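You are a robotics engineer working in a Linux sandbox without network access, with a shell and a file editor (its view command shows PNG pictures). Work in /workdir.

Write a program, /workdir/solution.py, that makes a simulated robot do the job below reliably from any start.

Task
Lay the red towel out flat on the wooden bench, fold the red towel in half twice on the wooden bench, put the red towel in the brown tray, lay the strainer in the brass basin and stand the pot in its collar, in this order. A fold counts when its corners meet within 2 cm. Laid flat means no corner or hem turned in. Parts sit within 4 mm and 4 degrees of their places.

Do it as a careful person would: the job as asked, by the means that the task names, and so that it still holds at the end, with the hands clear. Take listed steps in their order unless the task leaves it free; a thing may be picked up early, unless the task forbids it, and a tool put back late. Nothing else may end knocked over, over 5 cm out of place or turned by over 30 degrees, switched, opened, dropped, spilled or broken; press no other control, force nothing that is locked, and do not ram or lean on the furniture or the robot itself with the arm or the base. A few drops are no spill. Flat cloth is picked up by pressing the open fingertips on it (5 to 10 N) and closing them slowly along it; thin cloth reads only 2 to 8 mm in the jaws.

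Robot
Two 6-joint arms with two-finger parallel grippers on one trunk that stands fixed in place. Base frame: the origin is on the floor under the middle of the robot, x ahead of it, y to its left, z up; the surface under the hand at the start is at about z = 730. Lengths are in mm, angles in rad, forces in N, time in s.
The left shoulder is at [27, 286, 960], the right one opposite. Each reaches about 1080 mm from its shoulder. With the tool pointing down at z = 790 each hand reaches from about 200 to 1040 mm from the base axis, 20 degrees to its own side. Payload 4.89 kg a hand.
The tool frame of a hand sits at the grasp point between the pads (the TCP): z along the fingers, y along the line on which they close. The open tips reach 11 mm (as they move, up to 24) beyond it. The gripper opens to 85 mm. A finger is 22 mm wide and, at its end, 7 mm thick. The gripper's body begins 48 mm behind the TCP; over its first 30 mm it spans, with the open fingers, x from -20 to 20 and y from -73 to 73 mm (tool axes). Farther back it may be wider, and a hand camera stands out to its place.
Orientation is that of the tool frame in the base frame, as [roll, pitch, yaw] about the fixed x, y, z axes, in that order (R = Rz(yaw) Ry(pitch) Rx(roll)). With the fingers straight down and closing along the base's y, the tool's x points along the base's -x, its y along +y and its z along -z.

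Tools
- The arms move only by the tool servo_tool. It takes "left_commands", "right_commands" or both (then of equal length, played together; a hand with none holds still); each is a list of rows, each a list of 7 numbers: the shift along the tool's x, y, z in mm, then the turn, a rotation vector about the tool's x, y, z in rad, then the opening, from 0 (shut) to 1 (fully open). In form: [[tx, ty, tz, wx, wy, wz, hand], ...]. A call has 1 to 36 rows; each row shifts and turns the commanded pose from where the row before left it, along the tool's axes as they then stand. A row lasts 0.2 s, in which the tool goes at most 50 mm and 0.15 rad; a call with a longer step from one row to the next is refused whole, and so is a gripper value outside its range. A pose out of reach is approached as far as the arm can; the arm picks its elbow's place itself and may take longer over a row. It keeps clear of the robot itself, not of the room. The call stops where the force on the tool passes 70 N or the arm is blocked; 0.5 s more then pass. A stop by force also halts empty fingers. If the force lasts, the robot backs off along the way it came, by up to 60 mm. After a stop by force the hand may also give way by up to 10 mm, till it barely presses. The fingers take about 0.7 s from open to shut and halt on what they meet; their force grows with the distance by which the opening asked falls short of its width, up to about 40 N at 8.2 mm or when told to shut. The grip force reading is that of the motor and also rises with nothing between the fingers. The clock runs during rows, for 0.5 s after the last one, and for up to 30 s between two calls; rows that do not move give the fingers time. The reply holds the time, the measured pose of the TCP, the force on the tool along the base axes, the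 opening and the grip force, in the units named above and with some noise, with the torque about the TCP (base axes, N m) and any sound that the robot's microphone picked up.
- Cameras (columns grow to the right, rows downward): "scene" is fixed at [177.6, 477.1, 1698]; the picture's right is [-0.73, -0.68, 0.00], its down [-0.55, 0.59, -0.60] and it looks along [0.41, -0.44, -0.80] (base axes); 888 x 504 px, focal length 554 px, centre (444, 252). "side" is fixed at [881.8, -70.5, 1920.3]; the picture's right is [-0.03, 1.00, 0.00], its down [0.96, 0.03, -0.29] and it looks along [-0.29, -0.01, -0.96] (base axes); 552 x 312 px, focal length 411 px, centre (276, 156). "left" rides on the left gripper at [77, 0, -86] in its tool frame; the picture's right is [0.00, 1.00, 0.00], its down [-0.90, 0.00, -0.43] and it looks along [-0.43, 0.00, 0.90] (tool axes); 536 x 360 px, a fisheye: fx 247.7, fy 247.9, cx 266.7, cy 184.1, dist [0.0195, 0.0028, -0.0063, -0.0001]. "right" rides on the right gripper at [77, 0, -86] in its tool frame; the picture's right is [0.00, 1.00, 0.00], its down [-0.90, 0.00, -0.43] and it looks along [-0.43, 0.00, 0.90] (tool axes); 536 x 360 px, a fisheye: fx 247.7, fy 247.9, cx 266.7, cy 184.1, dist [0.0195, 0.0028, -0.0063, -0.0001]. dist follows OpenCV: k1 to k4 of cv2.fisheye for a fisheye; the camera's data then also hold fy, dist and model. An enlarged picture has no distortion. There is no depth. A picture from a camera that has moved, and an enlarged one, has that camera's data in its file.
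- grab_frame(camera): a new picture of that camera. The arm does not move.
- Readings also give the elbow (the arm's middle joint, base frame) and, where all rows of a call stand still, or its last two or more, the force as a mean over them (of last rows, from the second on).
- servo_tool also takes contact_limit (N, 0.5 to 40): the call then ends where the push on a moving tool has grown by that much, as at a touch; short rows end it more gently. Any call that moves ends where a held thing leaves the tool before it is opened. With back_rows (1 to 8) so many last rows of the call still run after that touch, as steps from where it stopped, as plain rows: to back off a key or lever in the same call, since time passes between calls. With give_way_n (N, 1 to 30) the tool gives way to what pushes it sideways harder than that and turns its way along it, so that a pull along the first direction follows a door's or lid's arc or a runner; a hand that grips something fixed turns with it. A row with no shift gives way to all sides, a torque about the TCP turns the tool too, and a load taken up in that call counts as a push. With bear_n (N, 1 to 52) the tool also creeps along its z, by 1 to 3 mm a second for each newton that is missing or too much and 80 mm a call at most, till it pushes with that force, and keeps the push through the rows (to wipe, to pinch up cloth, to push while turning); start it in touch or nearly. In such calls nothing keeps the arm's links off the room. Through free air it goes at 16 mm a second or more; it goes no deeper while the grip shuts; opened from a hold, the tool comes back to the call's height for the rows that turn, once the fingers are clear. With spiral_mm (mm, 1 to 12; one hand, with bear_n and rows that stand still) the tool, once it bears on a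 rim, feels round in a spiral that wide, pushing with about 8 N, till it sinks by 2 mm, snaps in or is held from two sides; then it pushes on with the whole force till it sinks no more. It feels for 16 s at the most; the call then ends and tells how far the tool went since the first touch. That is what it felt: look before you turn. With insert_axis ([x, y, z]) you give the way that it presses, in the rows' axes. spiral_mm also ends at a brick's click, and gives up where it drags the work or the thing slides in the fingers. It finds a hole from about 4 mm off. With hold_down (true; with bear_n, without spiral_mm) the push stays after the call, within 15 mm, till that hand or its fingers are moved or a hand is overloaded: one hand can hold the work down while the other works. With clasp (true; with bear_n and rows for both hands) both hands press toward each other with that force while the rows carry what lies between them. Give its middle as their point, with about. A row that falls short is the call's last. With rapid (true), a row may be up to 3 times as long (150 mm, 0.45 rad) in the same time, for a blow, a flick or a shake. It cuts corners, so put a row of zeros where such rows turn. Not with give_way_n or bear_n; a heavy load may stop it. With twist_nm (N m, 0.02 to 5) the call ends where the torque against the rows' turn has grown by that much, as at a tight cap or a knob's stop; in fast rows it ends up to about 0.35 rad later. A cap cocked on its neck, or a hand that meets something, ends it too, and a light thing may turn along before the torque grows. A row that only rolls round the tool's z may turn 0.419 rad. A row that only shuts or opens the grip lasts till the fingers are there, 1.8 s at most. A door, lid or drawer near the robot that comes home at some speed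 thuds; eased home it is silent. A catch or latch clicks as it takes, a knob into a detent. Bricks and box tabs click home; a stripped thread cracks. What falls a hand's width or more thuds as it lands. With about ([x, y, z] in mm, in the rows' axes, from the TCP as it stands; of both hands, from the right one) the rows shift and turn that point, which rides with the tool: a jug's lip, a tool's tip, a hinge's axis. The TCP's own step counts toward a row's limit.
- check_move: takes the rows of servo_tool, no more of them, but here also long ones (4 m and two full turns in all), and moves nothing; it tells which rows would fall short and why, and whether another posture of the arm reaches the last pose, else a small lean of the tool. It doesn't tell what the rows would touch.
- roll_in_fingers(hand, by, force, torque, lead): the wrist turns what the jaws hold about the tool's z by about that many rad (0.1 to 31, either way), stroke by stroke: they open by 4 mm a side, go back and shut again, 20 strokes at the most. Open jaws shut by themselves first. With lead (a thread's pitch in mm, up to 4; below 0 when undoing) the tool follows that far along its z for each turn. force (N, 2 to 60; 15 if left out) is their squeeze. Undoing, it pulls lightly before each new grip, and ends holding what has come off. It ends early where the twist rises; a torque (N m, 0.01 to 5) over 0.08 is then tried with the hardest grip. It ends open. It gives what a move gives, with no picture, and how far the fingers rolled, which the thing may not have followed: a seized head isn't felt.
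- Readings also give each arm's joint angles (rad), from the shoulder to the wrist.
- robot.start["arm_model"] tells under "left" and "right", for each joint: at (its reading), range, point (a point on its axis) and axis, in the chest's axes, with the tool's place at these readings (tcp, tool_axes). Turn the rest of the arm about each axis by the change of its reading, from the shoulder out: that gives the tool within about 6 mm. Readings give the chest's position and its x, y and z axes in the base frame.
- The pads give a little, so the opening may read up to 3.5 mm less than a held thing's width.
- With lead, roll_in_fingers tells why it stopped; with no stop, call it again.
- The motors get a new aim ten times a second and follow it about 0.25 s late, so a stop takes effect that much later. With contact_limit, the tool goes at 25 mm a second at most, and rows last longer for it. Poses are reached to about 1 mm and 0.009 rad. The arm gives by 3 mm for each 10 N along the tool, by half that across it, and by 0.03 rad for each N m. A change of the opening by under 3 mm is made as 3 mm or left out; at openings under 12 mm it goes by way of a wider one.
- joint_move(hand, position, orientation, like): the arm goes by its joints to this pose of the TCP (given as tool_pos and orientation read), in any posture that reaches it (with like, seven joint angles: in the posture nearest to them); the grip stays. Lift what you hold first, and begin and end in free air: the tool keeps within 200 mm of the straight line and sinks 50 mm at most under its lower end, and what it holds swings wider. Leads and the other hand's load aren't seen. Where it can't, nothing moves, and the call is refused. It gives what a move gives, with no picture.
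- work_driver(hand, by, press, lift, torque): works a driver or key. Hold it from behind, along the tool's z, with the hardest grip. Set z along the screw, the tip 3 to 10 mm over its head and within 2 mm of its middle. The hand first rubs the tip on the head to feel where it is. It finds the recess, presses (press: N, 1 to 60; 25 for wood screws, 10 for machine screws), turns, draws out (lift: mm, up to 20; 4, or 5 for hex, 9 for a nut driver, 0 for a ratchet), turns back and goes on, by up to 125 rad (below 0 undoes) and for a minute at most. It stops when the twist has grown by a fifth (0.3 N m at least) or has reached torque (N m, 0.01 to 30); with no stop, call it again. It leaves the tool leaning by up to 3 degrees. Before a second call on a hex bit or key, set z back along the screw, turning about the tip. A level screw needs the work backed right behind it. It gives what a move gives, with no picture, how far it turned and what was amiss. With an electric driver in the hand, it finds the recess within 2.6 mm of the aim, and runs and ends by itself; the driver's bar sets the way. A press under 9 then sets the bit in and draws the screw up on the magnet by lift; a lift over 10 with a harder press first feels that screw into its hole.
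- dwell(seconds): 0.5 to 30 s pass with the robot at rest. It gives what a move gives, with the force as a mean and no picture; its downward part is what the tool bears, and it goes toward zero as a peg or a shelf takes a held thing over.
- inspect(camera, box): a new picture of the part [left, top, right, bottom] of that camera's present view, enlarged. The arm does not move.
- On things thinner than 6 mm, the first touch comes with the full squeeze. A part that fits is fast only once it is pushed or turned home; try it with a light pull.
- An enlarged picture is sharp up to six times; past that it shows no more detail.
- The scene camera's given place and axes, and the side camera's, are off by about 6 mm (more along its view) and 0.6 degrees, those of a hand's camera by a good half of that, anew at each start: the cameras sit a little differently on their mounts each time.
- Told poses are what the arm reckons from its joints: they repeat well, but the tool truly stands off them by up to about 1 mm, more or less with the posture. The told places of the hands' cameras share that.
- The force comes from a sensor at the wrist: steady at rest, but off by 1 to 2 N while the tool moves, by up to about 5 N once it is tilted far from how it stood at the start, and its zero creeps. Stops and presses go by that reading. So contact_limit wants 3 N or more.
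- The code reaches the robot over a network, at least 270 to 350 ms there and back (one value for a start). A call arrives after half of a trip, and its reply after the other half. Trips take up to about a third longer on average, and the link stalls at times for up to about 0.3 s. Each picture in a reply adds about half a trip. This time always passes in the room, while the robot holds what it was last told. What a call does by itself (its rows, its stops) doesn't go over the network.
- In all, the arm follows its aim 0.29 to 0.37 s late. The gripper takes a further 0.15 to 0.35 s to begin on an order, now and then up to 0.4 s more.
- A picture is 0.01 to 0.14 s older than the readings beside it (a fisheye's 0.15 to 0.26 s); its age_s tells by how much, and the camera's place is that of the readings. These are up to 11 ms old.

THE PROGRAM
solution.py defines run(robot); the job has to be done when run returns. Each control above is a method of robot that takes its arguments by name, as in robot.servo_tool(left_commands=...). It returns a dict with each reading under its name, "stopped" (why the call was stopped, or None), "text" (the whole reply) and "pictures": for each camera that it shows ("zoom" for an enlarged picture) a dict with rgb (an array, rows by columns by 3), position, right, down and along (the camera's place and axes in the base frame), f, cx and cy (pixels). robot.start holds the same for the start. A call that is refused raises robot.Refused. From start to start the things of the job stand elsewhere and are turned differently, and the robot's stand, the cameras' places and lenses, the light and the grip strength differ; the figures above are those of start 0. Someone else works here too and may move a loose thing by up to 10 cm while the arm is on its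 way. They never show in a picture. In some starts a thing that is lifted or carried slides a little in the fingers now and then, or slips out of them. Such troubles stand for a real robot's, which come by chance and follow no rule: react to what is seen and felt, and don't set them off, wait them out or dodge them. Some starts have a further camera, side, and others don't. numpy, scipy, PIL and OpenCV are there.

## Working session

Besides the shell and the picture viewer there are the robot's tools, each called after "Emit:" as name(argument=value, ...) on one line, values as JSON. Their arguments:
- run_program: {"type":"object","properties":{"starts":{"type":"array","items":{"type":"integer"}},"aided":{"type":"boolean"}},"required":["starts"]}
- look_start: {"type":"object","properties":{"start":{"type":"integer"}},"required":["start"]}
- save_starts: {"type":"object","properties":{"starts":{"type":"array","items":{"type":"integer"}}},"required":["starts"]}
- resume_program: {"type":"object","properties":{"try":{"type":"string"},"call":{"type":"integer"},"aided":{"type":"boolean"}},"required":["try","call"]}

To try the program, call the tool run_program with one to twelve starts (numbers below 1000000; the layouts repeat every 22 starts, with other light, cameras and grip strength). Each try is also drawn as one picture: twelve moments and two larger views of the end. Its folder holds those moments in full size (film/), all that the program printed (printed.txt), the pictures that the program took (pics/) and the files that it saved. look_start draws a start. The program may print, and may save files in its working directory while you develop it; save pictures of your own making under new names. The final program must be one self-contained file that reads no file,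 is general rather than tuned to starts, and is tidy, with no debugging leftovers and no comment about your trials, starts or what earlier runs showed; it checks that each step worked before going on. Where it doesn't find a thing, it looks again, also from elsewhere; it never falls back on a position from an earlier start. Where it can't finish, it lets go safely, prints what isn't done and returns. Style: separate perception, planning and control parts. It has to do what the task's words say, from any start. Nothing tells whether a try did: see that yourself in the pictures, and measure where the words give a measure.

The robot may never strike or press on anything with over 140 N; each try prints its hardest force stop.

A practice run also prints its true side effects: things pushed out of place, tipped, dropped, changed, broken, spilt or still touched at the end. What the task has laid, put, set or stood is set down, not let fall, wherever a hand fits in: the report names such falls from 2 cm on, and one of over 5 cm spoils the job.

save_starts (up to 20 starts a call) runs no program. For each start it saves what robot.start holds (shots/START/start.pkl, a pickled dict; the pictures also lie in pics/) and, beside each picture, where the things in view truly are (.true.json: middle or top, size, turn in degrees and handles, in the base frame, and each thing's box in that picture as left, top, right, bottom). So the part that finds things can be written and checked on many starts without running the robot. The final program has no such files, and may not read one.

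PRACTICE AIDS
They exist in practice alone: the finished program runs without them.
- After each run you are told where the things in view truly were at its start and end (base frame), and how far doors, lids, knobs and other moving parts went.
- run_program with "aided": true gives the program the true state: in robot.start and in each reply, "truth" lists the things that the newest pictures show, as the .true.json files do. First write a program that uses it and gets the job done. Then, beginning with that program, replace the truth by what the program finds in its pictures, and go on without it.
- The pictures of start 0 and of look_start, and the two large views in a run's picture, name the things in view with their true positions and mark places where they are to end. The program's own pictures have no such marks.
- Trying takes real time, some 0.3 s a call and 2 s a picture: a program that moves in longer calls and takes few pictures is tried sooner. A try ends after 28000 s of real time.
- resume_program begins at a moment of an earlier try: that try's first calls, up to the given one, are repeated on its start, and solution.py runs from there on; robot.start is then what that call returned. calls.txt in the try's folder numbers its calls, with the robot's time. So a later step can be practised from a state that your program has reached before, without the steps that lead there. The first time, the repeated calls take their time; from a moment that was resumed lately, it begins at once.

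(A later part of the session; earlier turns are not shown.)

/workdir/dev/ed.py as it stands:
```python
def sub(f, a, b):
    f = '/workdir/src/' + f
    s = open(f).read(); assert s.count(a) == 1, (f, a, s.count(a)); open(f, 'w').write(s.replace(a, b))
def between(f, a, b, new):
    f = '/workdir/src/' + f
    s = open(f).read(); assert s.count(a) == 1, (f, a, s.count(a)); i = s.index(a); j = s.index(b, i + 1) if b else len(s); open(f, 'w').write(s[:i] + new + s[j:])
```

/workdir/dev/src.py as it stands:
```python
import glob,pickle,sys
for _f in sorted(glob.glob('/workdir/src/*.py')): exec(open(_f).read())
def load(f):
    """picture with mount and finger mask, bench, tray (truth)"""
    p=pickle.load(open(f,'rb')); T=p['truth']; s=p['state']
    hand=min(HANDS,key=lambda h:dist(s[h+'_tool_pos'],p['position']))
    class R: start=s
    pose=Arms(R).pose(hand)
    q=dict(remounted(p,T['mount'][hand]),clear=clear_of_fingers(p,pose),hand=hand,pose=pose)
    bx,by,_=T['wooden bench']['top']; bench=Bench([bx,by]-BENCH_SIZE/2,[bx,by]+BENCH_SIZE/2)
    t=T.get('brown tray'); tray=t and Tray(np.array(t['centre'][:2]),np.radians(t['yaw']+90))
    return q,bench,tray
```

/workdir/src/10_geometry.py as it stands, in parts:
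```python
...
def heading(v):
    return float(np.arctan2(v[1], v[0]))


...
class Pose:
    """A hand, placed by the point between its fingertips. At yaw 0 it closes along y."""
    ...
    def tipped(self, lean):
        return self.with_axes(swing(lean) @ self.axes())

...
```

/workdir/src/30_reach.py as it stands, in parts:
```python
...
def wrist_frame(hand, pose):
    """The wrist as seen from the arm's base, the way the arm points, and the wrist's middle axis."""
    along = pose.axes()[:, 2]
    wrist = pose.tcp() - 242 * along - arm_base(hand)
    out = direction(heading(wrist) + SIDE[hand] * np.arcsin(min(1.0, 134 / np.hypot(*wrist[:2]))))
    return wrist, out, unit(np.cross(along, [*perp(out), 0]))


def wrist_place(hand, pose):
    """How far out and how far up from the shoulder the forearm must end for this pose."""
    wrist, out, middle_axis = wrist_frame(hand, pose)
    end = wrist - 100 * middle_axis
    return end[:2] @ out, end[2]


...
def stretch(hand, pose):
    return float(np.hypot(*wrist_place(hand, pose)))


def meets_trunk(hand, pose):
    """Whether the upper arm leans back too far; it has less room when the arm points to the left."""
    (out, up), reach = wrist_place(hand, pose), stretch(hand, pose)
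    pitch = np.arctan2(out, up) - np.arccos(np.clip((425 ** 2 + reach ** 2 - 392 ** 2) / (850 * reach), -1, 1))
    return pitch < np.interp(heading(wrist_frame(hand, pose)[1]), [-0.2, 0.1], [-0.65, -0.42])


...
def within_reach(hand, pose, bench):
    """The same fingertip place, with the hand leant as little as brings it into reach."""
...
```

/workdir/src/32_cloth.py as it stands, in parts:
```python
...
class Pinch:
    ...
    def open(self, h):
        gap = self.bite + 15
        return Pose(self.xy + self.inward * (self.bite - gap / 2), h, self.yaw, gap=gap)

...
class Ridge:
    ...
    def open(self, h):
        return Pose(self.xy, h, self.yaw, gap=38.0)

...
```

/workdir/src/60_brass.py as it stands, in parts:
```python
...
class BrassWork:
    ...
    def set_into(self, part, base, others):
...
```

View /workdir/dev/m.png

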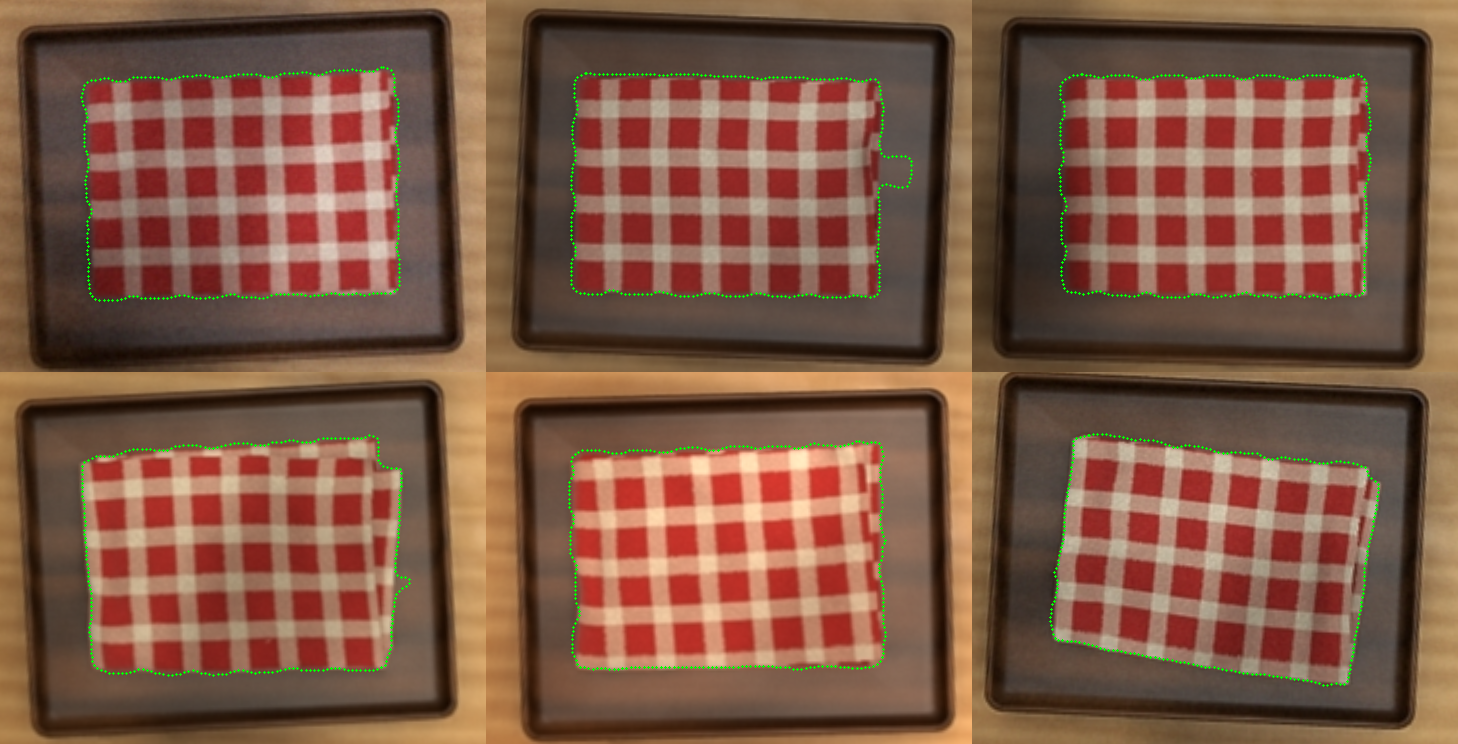

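```bash
cd /workdir; awk '/== try_to_stack/{s++} s==1' runs/121_start242/log.txt | grep -v '^pic' | cut -c1-210 | sed -n 1,45p; for r in 246 247 248 251; do echo $r; awk '/== set_into/{s=1} /== check_seat/{s=0} s' runs/121_start$r/log.txt | grep -E 'stopped|^fit' | cut -c1-130; done
```

```text
== try_to_stack
== find_parts
  [1380] t=501.4 r [756.1, -379.2, 305.4] F[-0.6, -0.3, -0.3] g85.2 
== calibrate
  [1389] t=507.0 r [768.8, -446.2, 162.1] F[-0.6, -0.8, -0.8] g85.2 
  [1393] t=511.6 r [621.7, -470.1, 161.3] F[0.4, -0.2, -0.8] g85.2 
  [1396] t=514.3 r [708.0, -529.7, 77.3] F[-0.5, -0.4, -0.1] g80.4 
  [1399] t=516.2 r [708.0, -529.6, 157.4] F[-0.6, -0.5, -1.0] g80.4 
fit strainer 3 [ 707.5 -527.5  747. ] lean [-0.2 -0. ] dfoot [-0.1  2.1  4. ] share 0.94 ([0.5, 0.5, 3.0], 0)
  [1403] t=519.7 r [640.5, -197.8, 168.8] F[-0.2, -0.6, -0.9] g84.4 
  [1408] t=524.8 r [589.1, -360.9, 168.9] F[0.0, 0.6, 0.1] g84.4 
fit basin 2 [ 680.1 -300.8  757. ] lean [ 0.1 -0.2] dfoot [ 0.5 -1.3  3. ] share 0.94 ([0.1, 0.2, 2.0], 0)
  [1416] t=531.9 r [770.4, -441.8, 164.6] F[-0.9, -0.8, -1.0] g84.4 
  [1421] t=536.7 r [620.2, -467.2, 165.5] F[0.1, -0.4, -0.7] g84.4 
fit strainer 2 [ 707.5 -527.6  747.1] lean [-0.4 -0.1] dfoot [-0.  -0.2  0.1] share 0.95 ([0.5, 0.4, 3.1], 0)
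  [1424] t=539.7 r [707.8, -527.6, 80.2] F[-0.5, -0.4, 0.1] g80.4 
fit strainer 3 [ 707.5 -527.6  747.1] lean [-0.4 -0.1] dfoot [-0.  0. -0.] share 0.95 ([0.5, 0.4, 3.1], 0)
== grip
  [1429] t=543.7 r [707.5, -528.6, 25.2] F[-0.4, -0.5, 0.0] g80.4 
  [1432] t=546.8 r [707.9, -527.8, 32.4] F[0.0, -0.5, -0.3] g56.8 
== set_into
  [1435] t=548.5 r [707.1, -527.5, 87.9] F[-0.4, -0.6, -2.0] g56.8 
fit strainer 1 [ 707.9 -527.3  802.9] lean [-0.1  0.2] dfoot [ 1.1 -0.1  0.3] share 1.00 ([0.9, 0.7, 2.9], 1)
  [1441] t=552.4 r [678.1, -301.0, 76.7] F[0.1, -0.3, -1.7] g56.4 
  [1444] t=554.1 r [679.5, -300.6, 77.0] F[-0.4, -0.3, -1.8] g56.4 
  [1446] t=556.1 r [679.6, -301.2, 69.0] F[0.0, -0.4, -0.1] g56.4 stopped in row 6 (right hand): the force on the tool changed by as much as was asked; the commanded pose now lies on the row's line, as far alon
  [1448] t=557.5 r [679.3, -301.2, 74.6] F[-0.3, -0.1, -2.0] g56.4 
  [1449] t=558.8 r [676.0, -299.8, 77.5] F[0.0, -0.7, -2.0] g56.4 
  [1452] t=560.5 r [676.3, -299.5, 73.5] F[0.0, -0.7, -2.0] g56.4 stopped in row 4 (right hand): the force on the tool changed by as much as was asked; the commanded pose now lies on the row's line, as far alon
  [1453] t=561.9 r [676.1, -299.6, 79.2] F[-0.2, -0.4, -2.4] g56.4 
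  [1454] t=563.4 r [683.0, -302.1, 77.7] F[-2.1, -0.4, -1.5] g56.4 
  [1457] t=565.4 r [682.4, -302.1, 68.7] F[-0.6, -0.5, 0.8] g56.4 stopped in row 6 (right hand): the force on the tool changed by as much as was asked; the commanded pose now lies on the row's line, as far alon
  [1459] t=566.8 r [682.3, -302.3, 74.6] F[-0.7, -0.5, -1.7] g56.4 
  [1461] t=568.2 r [678.8, -298.2, 77.1] F[-0.4, -0.6, -2.2] g56.4 
  [1462] t=569.7 r [679.1, -297.8, 76.0] F[-0.3, -0.1, -0.7] g56.4 stopped in row 3 (right hand): the force on the tool changed by as much as was asked; the commanded pose now lies on the row's line, as far alo
  [1464] t=571.1 r [679.1, -297.9, 82.1] F[-0.7, -0.7, -2.2] g56.4 
  [1466] t=572.5 r [679.8, -304.5, 77.4] F[-0.7, 0.0, -1.8] g56.4 
  [1470] t=574.6 r [679.9, -304.0, 68.8] F[-0.3, -0.1, 1.1] g56.4 stopped in row 6 (right hand): the force on the tool changed by as much as was asked; the commanded pose now lies on the row's line, as far alon
  [1472] t=576.0 r [679.8, -304.1, 73.8] F[-0.5, -0.7, -2.0] g56.4 
  [1474] t=577.4 r [681.8, -299.8, 78.1] F[-0.4, -0.7, -2.2] g56.4 
  [1476] t=579.0 r [682.0, -300.1, 76.5] F[-0.2, -0.3, -0.7] g56.4 stopped in row 4 (right hand): the force on the tool changed by as much as was asked; the commanded pose now lies on the row's line, as far alo
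  [1478] t=580.4 r [681.4, -299.4, 82.1] F[-0.2, -0.5, -2.0] g56.4 
  [1479] t=581.8 r [676.7, -303.2, 77.1] F[-0.3, -0.5, -1.9] g56.4 
  [1481] t=583.3 r [676.4, -303.2, 76.1] F[-0.1, -0.7, -1.6] g56.4 stopped in row 3 (right hand): the force on the tool changed by as much as was asked; the commanded pose now lies on the row's line, as far alo
  [1483] t=584.7 r [676.7, -303.1, 82.1] F[-0.1, -0.4, -2.3] g56.4 
246
fit strainer 1 [ 789.4 -406.5  806.5] lean [-0.7 -1.3] dfoot [-1.9  1.   2.1] share 0.95 ([-0.6, 1.5, 2.5], 0)
  [1607] t=680.2 r [784.2, -236.2, 61.0] F[-0.1, 0.6, 1.5] g57.7 stopped in row 8 (right hand): the force on the tool changed by a
fit pot 1 [ 932.5 -418.3  864.9] lean [-2.6  1.9] dfoot [-2.   1.9 -0.6] share 0.98 ([-0.5, 0.7, 1.9], 1)
  [1652] t=738.0 r [782.1, -236.3, 134.1] F[0.1, 0.5, -1.7] g52.5 stopped in row 10 (right hand): the force on the tool changed by
247
fit strainer 1 [ 645.7 -576.8  800.1] lean [0.1 0. ] dfoot [-0.   0.2  0.3] share 1.00 ([-0.3, -0.8, -2.9], 1)
  [1057] t=419.1 r [584.1, -349.9, 65.0] F[0.0, -0.1, -1.1] g56.4 stopped in row 5 (right hand): the force on the tool changed by 
  [1062] t=423.6 r [582.7, -348.2, 66.3] F[0.4, -0.2, 1.7] g56.4 stopped in row 5 (right hand): the force on the tool changed by a
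  [1067] t=428.3 r [587.5, -350.5, 64.5] F[-0.9, 0.4, 0.0] g56.4 stopped in row 5 (right hand): the force on the tool changed by a
  [1072] t=432.4 r [585.0, -345.7, 72.0] F[0.1, 0.3, 0.3] g56.4 stopped in row 3 (right hand): the force on the tool changed by as
  [1077] t=436.6 r [585.5, -353.2, 71.7] F[-0.6, -0.2, -1.9] g56.4 stopped in row 3 (right hand): the force on the tool changed by
  [1084] t=441.3 r [588.0, -347.3, 64.1] F[-0.9, -0.7, 0.2] g56.4 stopped in row 5 (right hand): the force on the tool changed by 
  [1090] t=445.5 r [582.2, -351.2, 71.3] F[0.6, 0.1, 0.4] g56.4 stopped in row 3 (right hand): the force on the tool changed by as
  [1103] t=457.0 r [646.9, -576.3, 32.4] F[-0.7, -0.1, -0.8] g56.4 stopped in row 13 (right hand): the force on the tool changed b
fit basin 2 [ 586.5 -348.5  753.2] lean [-0.7  0. ] dfoot [ 0.2  4.5 -0.8] share 0.94 ([-0.5, -0.5, -1.8], 0)
fit strainer 2 [ 646.5 -576.5  741.7] lean [-0.4  0.3] dfoot [ 4.4  0.6 -1.3] share 0.97 ([-0.5, -0.5, -2.3], 0)
fit strainer 3 [ 646.5 -576.6  741.7] lean [-0.4  0.2] dfoot [-0.1 -0.1  0. ] share 0.97 ([-0.5, -0.6, -2.3], 0)
fit strainer 1 [ 646.9 -576.5  800.4] lean [-0.4  0.1] dfoot [ 0.1  0.4 -0. ] share 1.00 ([-0.1, -0.5, -2.6], 0)
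  [1160] t=503.0 r [586.5, -348.6, 58.8] F[-0.5, 0.1, 0.3] g56.4 stopped in row 7 (right hand): the force on the tool changed by a
fit pot 1 [ 741.2 -405.8  859.3] lean [0.  3.1] dfoot [-0.5  1.7 -1.2] share 0.99 ([-0.8, -0.8, -2.7], 0)
  [1234] t=558.8 r [587.1, -347.7, 129.7] F[-0.2, 0.2, -1.5] g52.4 stopped in row 10 (right hand): the force on the tool changed b
248
fit strainer 1 [ 649.4 -607.   803.8] lean [-0.7  0.4] dfoot [ 0.3 -0.3  1.2] share 1.00 ([1.4, -1.0, 0.8], 0)
  [1040] t=395.2 r [657.7, -365.0, 60.8] F[0.2, 0.0, -0.7] g57.1 stopped in row 7 (right hand): the force on the tool changed by a
fit pot 1 [ 810.8 -589.3  863.9] lean [-2.3  1.6] dfoot [-0.7  0.8  1. ] share 0.98 ([0.8, -0.3, -0.1], 1)
  [1097] t=453.2 r [656.9, -363.3, 132.2] F[0.5, -0.3, -1.8] g52.8 stopped in row 10 (right hand): the force on the tool changed b
251
fit strainer 1 [ 690.3 -612.7  799.6] lean [ 0.3 -0.3] dfoot [ 1.2  0.2 -0.5] share 1.00 ([0.3, 0.3, -2.4], 1)
  [1043] t=395.1 r [704.7, -394.8, 59.2] F[0.2, 0.1, 1.4] g57.6 stopped in row 8 (right hand): the force on the tool changed by as
fit pot 1 [ 825.5 -633.7  859.1] lean [-1.5  0.8] dfoot [-1.4  1.5 -1.9] share 1.00 ([-0.5, 0.3, -2.9], 0)
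  [1105] t=451.4 r [706.0, -393.3, 130.5] F[0.3, 0.1, -1.8] g53.2 stopped in row 10 (right hand): the force on the tool changed by
```

```bash
cd /workdir; python3 - <<'E'
exec(open('/workdir/dev/ed.py').read())
sub('30_reach.py', "[-0.2, 0.1], [-0.65, -0.42])", "[-0.2, 0.1, 0.5], [-0.65, -0.44, -0.34])")
E
cat > /tmp/a.py <<'E'
exec(open('/workdir/dev/src.py').read())
def pitch(hand,pose):
    (out, up), reach = wrist_place(hand, pose), stretch(hand, pose)
    return np.arctan2(out, up) - np.arccos(np.clip((425 ** 2 + reach ** 2 - 392 ** 2) / (850 * reach), -1, 1))
for edge,ys in ((218,(40,70)),(268,(40,70,100,156)),(318,(118,160)),(418,(183,))):
  for y in ys:
    for span in (380,490):
      o=[]
      for sl in (0,-0.6):
        for h,x in ((300,edge-45),(75,edge-45),(35,edge+40)):
            p=Pose(np.array([x,y+span/2]),h,0.0,(0.0,sl),0.0).tipped((-0.3 if h>40 else -.6,0)); q=within_reach('left',p,None)
            o.append('%.2f/%.2f/%.2f'%(np.hypot(*q.lean),heading(wrist_frame('left',q)[1]),pitch('left',q)))
      print(edge,y,span,*o)
E
python3 /tmp/a.py; python3 - <<'E'
import pickle,glob
for r in ('242','247'):
    for f in sorted(glob.glob(f'/workdir/runs/121_start{r}/p*set_into.pkl')):
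        q=pickle.load(open(f,'rb')); t=q['truth']['brass strainer']; import numpy as np
        print(f[-30:],(np.array(t['centre'])-q['state']['right_tool_pos']).round(1),t['tilt'])
E
```

```text
218 40 380 0.40/-0.36/-0.51 0.40/-0.36/-0.20 0.60/-0.15/0.21 0.55/-0.09/-0.54 0.55/-0.09/-0.20 0.82/0.30/0.18
218 40 490 0.50/-0.19/-0.54 0.50/-0.19/-0.22 0.60/-0.00/0.16 0.73/0.06/-0.44 0.65/0.15/-0.19 0.82/0.48/0.17
218 70 380 0.45/-0.27/-0.53 0.45/-0.27/-0.22 0.60/-0.07/0.18 0.63/-0.01/-0.50 0.61/0.02/-0.19 0.82/0.40/0.17
218 70 490 0.56/-0.08/-0.55 0.56/-0.08/-0.21 0.60/0.08/0.14 0.83/0.20/-0.41 0.72/0.32/-0.16 0.82/0.56/0.17
268 40 380 0.30/-0.22/-0.52 0.30/-0.22/-0.20 0.60/-0.14/0.29 0.61/0.04/-0.44 0.59/0.13/-0.18 0.82/0.26/0.27
268 40 490 0.38/-0.06/-0.53 0.38/-0.06/-0.21 0.60/-0.00/0.25 0.73/0.22/-0.38 0.64/0.37/-0.18 0.82/0.41/0.26
268 70 380 0.34/-0.13/-0.53 0.34/-0.13/-0.22 0.60/-0.06/0.27 0.66/0.14/-0.42 0.62/0.26/-0.19 0.82/0.34/0.26
268 70 490 0.48/0.01/-0.49 0.43/0.03/-0.21 0.60/0.07/0.24 0.78/0.35/-0.37 0.68/0.50/-0.16 0.82/0.49/0.26
268 100 380 0.38/-0.04/-0.54 0.38/-0.04/-0.22 0.60/0.01/0.25 0.73/0.24/-0.38 0.65/0.39/-0.18 0.82/0.42/0.26
268 100 490 0.59/0.10/-0.43 0.49/0.14/-0.19 0.60/0.15/0.22 0.85/0.48/-0.34 0.71/0.65/-0.15 0.82/0.56/0.27
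268 156 380 0.59/0.10/-0.44 0.49/0.14/-0.19 0.60/0.15/0.22 0.85/0.49/-0.33 0.71/0.66/-0.14 0.82/0.56/0.27
268 156 490 0.70/0.32/-0.38 0.55/0.37/-0.16 0.60/0.30/0.21 0.89/0.78/-0.33 0.72/0.94/-0.14 0.82/0.69/0.29
318 118 380 0.35/0.05/-0.46 0.30/0.08/-0.18 0.60/0.05/0.32 0.71/0.42/-0.36 0.66/0.60/-0.16 0.82/0.41/0.34
318 118 490 0.50/0.19/-0.38 0.35/0.25/-0.19 0.60/0.17/0.31 0.76/0.62/-0.34 0.66/0.80/-0.15 0.82/0.53/0.35
318 160 380 0.44/0.16/-0.42 0.30/0.23/-0.23 0.60/0.14/0.31 0.76/0.56/-0.32 0.66/0.76/-0.16 0.82/0.51/0.35
318 160 490 0.55/0.34/-0.36 0.35/0.40/-0.20 0.60/0.27/0.30 0.78/0.77/-0.31 0.66/0.90/-0.10 0.82/0.62/0.37
418 183 380 0.30/0.23/-0.27 0.30/0.23/0.04 0.60/0.16/0.48 0.66/0.62/-0.24 0.66/0.62/0.11 0.82/0.45/0.51
418 183 490 0.30/0.37/-0.28 0.30/0.37/0.04 0.60/0.26/0.47 0.66/0.73/-0.19 0.66/0.73/0.15 0.82/0.54/0.53
121_start242/p061_set_into.pkl [ -0.1  -0.5 -17.9] 1
121_start242/p062_set_into.pkl [ -0.1   0.  -22.7] 1
121_start242/p069_set_into.pkl [  0.1   0.5 -17. ] 0
121_start242/p070_set_into.pkl [  0.2   0.1 -22.2] 0
121_start242/p077_set_into.pkl [  0.7  -0.8 -17.7] 0
121_start242/p078_set_into.pkl [  1.3  -0.4 -18. ] 0
121_start242/p087_set_into.pkl [-146.2   52.4 -131.6] 0
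121_start242/p088_set_into.pkl [  -0.4    0.4 -109.3] 0
121_start247/p041_set_into.pkl [  0.6   0.6 -11.9] 1
121_start247/p042_set_into.pkl [ -0.5  -0.3 -18.6] 0
121_start247/p049_set_into.pkl [  0.3   0.1 -12.3] 0
121_start247/p050_set_into.pkl [ -0.3   0.3 -13.5] 0
121_start247/p059_set_into.pkl [-154.7   57.3 -127.4] 0
121_start247/p060_set_into.pkl [  -1.6   -0.7 -105.4] 0
```

```bash
cd /workdir; cat dev/cz.py; python3 dev/cz.py runs/121_start247 runs/121_start248 runs/121_start245 runs/121_start251; grep -B3 -A14 '== curls' runs/121_start247/log.txt | cut -c1-200
```

```text
exec(open('/workdir/dev/src.py').read())
import re
rows=[]
for d in sys.argv[1:]:
    L=open(d+'/log.txt').read().split('\n')
    i=max(k for k,l in enumerate(L) if l=='== fold_once'); i=max(k for k,l in enumerate(L[:i]) if l.startswith('-- corner_h'))
    print(d,L[i]); C=np.array(eval(L[i][L[i].index('[['):L[i].index(']]')+2]))
    ps=[m for m in L[:i] if m.startswith('pic')][-8:]; fs=[glob.glob(d+'/p%03d_*'%int(m.split()[1]))[0] for m in ps]
    row=[]
    for k in (0,2,3,1):
        for s in (0,4):
            q,_,_=load(fs[k+s]); c=C[k]+unit(C.mean(0)-C[k])*25; px=project(q,at_height(c,2)); r=45*q['f']/dist(q['position'],at_height(c,2))
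            im=cv2.getRectSubPix(q['rgb'],(int(2*r),int(2*r)),tuple(map(float,px))); row.append(cv2.resize(im,(220,220),interpolation=cv2.INTER_CUBIC))
    rows.append(np.hstack(row))
cv2.imwrite('/workdir/dev/m.png',np.vstack(rows)[...,::-1])
runs/121_start247 -- corner_heights [1.8, -0.9, 0.9, 5.0] [1, 2, 12, 9] [1.6, 4.1, 1.0, -4.2] [[422.0, -136.0], [428.0, 274.0], [712.0, -136.0], [716.0, 276.0]] -0.003
runs/121_start248 -- corner_heights [-0.5, -1.8, 7.3, 0.7] [1, 6, 7, 1] [1.4, 2.6, 9.8, 4.1] [[445.0, -165.0], [412.0, 244.0], [728.0, -133.0], [701.0, 264.0]] 0.084
runs/121_start245 -- corner_heights [-0.9, 3.1, 0.9, 7.6] [1, 5, 6, 8] [2.4, -1.3, -0.9, -1.2] [[426.0, -163.0], [424.0, 250.0], [713.0, -162.0], [715.0, 249.0]] -0.005
runs/121_start251 -- corner_heights [-0.4, 1.6, 2.3, 4.1] [1, 3, 4, 10] [2.7, -0.7, 0.0, -1.1] [[424.0, -162.0], [425.0, 244.0], [709.0, -164.0], [710.0, 240.0]] -0.009
  [515] t=203.6 l [645.8, 68.3, 405.9] F[0.0, 0.5, 0.3] g82.8 r [500.4, -577.3, 290.7] F[0.0, 0.0, 0.1] g84.8 
pic 14 stroke [[717, 277, 739], [712, -133, 742], [420, -137, 731], [427, 276, 732]] 0.99 742.0
-- read_sheet (np.float64(1.01), [])
== curls
  [521] t=207.0 l [633.5, 248.6, 324.7] F[0.9, 0.4, 0.9] g82.8 r [500.2, -576.6, 290.7] F[0.0, -0.2, 0.4] g84.8 
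pic 15 curls [[717, 277, 739], [712, -133, 742], [420, -137, 731], [427, 276, 732]] 0.99 742.0
pic 16 curls [[717, 277, 739], [712, -133, 742], [420, -137, 731], [427, 276, 732]] 0.99 742.0
pic 17 curls [[717, 277, 739], [712, -133, 742], [420, -137, 731], [427, 276, 732]] 0.99 742.0
pic 18 curls [[717, 277, 739], [712, -133, 742], [420, -137, 731], [427, 276, 732]] 0.99 742.0
  [530] t=212.7 l [632.4, -112.3, 324.6] F[-0.3, -0.1, -0.4] g82.8 r [499.9, -577.1, 290.6] F[-0.4, -0.3, 0.0] g84.8 
pic 19 curls [[717, 277, 739], [712, -133, 742], [420, -137, 731], [427, 276, 732]] 0.99 742.0
pic 20 curls [[717, 277, 739], [712, -133, 742], [420, -137, 731], [427, 276, 732]] 0.99 742.0
pic 21 curls [[717, 277, 739], [712, -133, 742], [420, -137, 731], [427, 276, 732]] 0.99 742.0
pic 22 curls [[717, 277, 739], [712, -133, 742], [420, -137, 731], [427, 276, 732]] 0.99 742.0
-- corner_heights [1.8, -0.9, 0.9, 5.0] [1, 2, 12, 9] [1.6, 4.1, 1.0, -4.2] [[422.0, -136.0], [428.0, 274.0], [712.0, -136.0], [716.0, 276.0]] -0.003
== fold_once
== find_tray
  [540] t=217.6 r [426.0, -407.2, 305.7] F[0.0, 0.1, -0.5] g84.8 
```

View /workdir/dev/m.png

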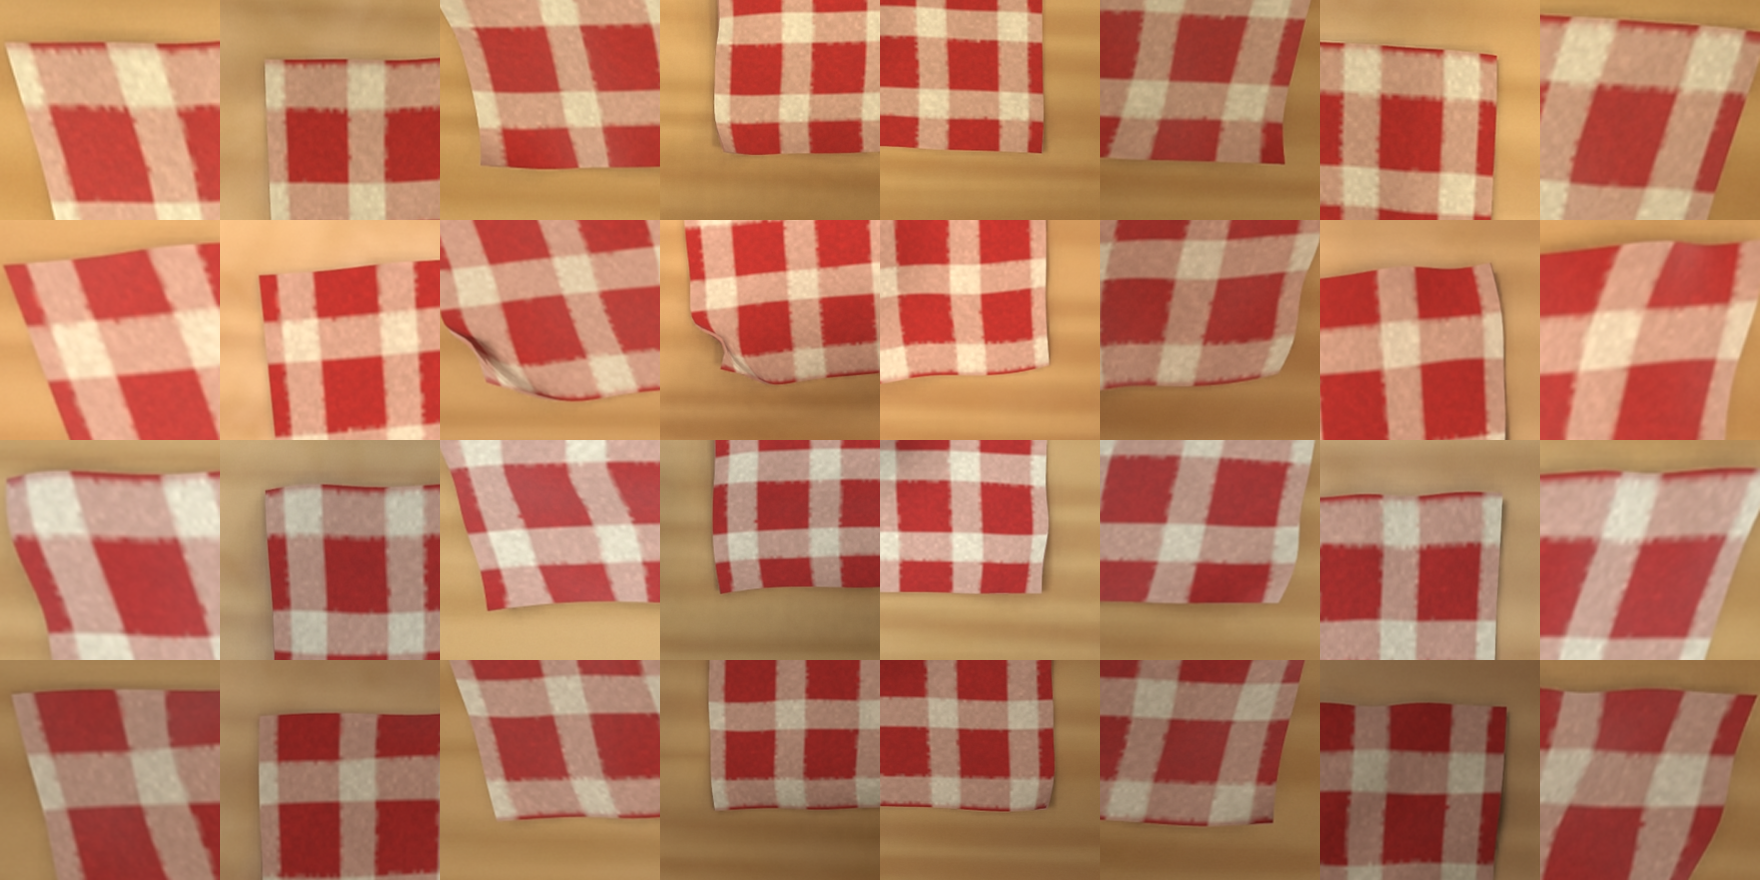

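```bash
cd /workdir; for r in 244 249 250 253; do echo $r; grep -E '^(pic|== |-- read|!!)' runs/121_start$r/log.txt | grep -v 'curls' | awk '/^pic/{n=$2; next} /^-- read/{printf "[%s]%s ", n, substr($0,26); next} {printf "%s ", substr($0,4,6)}' | sed "s/np.float64//g; s/, ''//g; s/, /,/g"; echo; done; cat dev/top.py
```

```text
244
find_b find_p find_t find_t find_t calibr [9](0.19),None) trail [10](0.4),None) trail [11](0.46),None) trail [12](0.41),None) spread [13](0.76),[(90,3),(81,2),(79,-15),(46,-14,'T'),(45,62,'T'),(22,73,'T')]) spread [14](1.0),[(21,140,'T'),(7,-40)]) stroke [15](1.01),[(8,-40)]) stroke [16](1.02),[]) stroke [25](0.63),None) recove [26](0.63),None) spread [27](1.01),[(15,-43,'T')]) stroke [28](0.96),[(35,-30),(16,-24,'T'),(15,-73,'T')]) spread [29](1.0),[(7,11)]) stroke [30](0.78),[(125,-102,'T'),(105,-134,'T'),(38,-16,'T'),(28,-61,'T')]) stroke [39](0.78),[(128,-100,'T'),(101,-130,'T'),(42,-41),(33,-78,'T')]) spread 
249
find_b find_p find_t find_t find_t calibr [9](0.24),None) trail [10](0.41),None) spread [11](0.58),None) spread [12](0.91),[(29,0,'T'),(26,14,'T'),(24,-1),(14,1),(7,53)]) stroke [13](0.88),None) recove [14](0.89),None) spread [15](1.01),[(13,-40)]) stroke [16](1.01),[]) stroke [25](1.01),[]) spread [34](1.01),[]) stroke [35](1.01),[]) fold_o find_t fold_a fold_a recove fold_a fold_a recove [49](0.49),None) trail 
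250
find_b find_p find_t find_t find_t calibr [9](0.22),None) trail [10](0.43),None) trail [11](0.44),None) trail [12](0.49),None) trail [13](0.45),None) spread [14](0.53),None) spread [15](0.87),[(56,89,'T'),(53,87,'T'),(52,91,'T'),(43,96,'T'),(27,93,'T')]) spread spread recove [16](0.87),[(55,88,'T'),(52,84,'T'),(48,92,'T'),(40,94,'T'),(13,-138,'T')]) spread [17](0.92),[(41,97,'T'),(39,89,'T'),(39,90,'T'),(38,89,'T'),(37,98,'T')]) stroke [18](0.94),[(40,89,'T'),(36,84,'T'),(33,85,'T'),(32,87,'T'),(32,79,'T'),(7,-146,'T')]) spread spread recove [19](0.93),[(38,91,'T'),(33,90,'T'),(32,79,'T'),(31,81,'T'),(30,91,'T'),(15,-142,'T'),(7,-46)]) stroke [20](0.95),[(39,88,'T'),(37,85,'T'),(36,76,'T'),(35,86,'T'),(33,89,'T')]) spread [21](1.01),[(17,44,'T')]) stroke [22](1.0),[]) spread [23](1.0),[]) stroke [24](1.01),[]) stroke [33](1.01),[]) spread 
253
find_b find_p find_t find_t find_t calibr [9](0.2),None) trail [10](0.36),None) trail [11](0.44),None) spread [12](0.57),None) spread [13](0.89),[(47,62,'T'),(34,89,'T'),(32,88,'T'),(30,11),(25,111,'T'),(22,162,'T'),(8,-41)]) stroke [14](0.91),[(28,96,'T'),(24,43,'T'),(10,-36,'T')]) stroke [15](0.93),[(13,120,'T')]) stroke [16](0.89),[(44,140,'T'),(37,90,'T'),(36,98,'T'),(35,98,'T'),(31,118,'T'),(29,-171,'T'),(26,107,'T')]) spread [17](0.99),[(16,-45,'T')]) stroke [18](0.99),[]) spread [19](0.99),[(13,-52)]) stroke [20](0.98),[]) stroke [29](0.98),[]) spread [38](0.99),[]) stroke [39](0.99),[]) stroke [48](0.99),[]) spread 
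# top.py cols hx hy scale files : top-down maps round the towel with true corners
exec(open('/workdir/dev/src.py').read())
sys.path.insert(0,'/workdir/dev'); from mont import mont
nc,hx,hy,k=map(float,sys.argv[1:5]); ims=[]; fs=sys.argv[5:]
for f in fs:
    q,bench,tray=load(f); T=q['truth']['red towel']; c=np.array(T['centre'][:2]); v=Map(q,c-[hx,hy],c+[hx,hy],1/k,8); im=v.rgb[...,::-1].copy()
    for K in T['own_corners']:
        xy=K[:2]+(K[:2]-v.eye[:2])*(K[2]-738)/(v.eye[2]-K[2]); cv2.circle(im,tuple(((xy-v.low)*k)[::-1].astype(int).tolist()),2,(255,255,0),-1)
    ims.append(im)
cv2.imwrite('/workdir/dev/m.png',mont(ims,int(nc),ims[0].shape[1],labels=[f.split('/')[-2][9:]+' '+f.split('/')[-1][1:-4] for f in fs]))
```

```bash
cd /workdir; R=runs/121_start; python3 dev/top.py 5 220 270 0.66 ${R}244/p016_* ${R}244/p025_* ${R}244/p027_* ${R}244/p028_* ${R}244/p029_* ${R}244/p030_* ${R}249/p012_* ${R}249/p013_* ${R}250/p015_* ${R}250/p017_* ${R}250/p018_* ${R}250/p020_* ${R}250/p022_* ${R}253/p013_* ${R}253/p014_* ${R}253/p015_* ${R}253/p016_* ${R}253/p017_* ${R}253/p018_* ${R}253/p020_*
```

```text
(no output)
```

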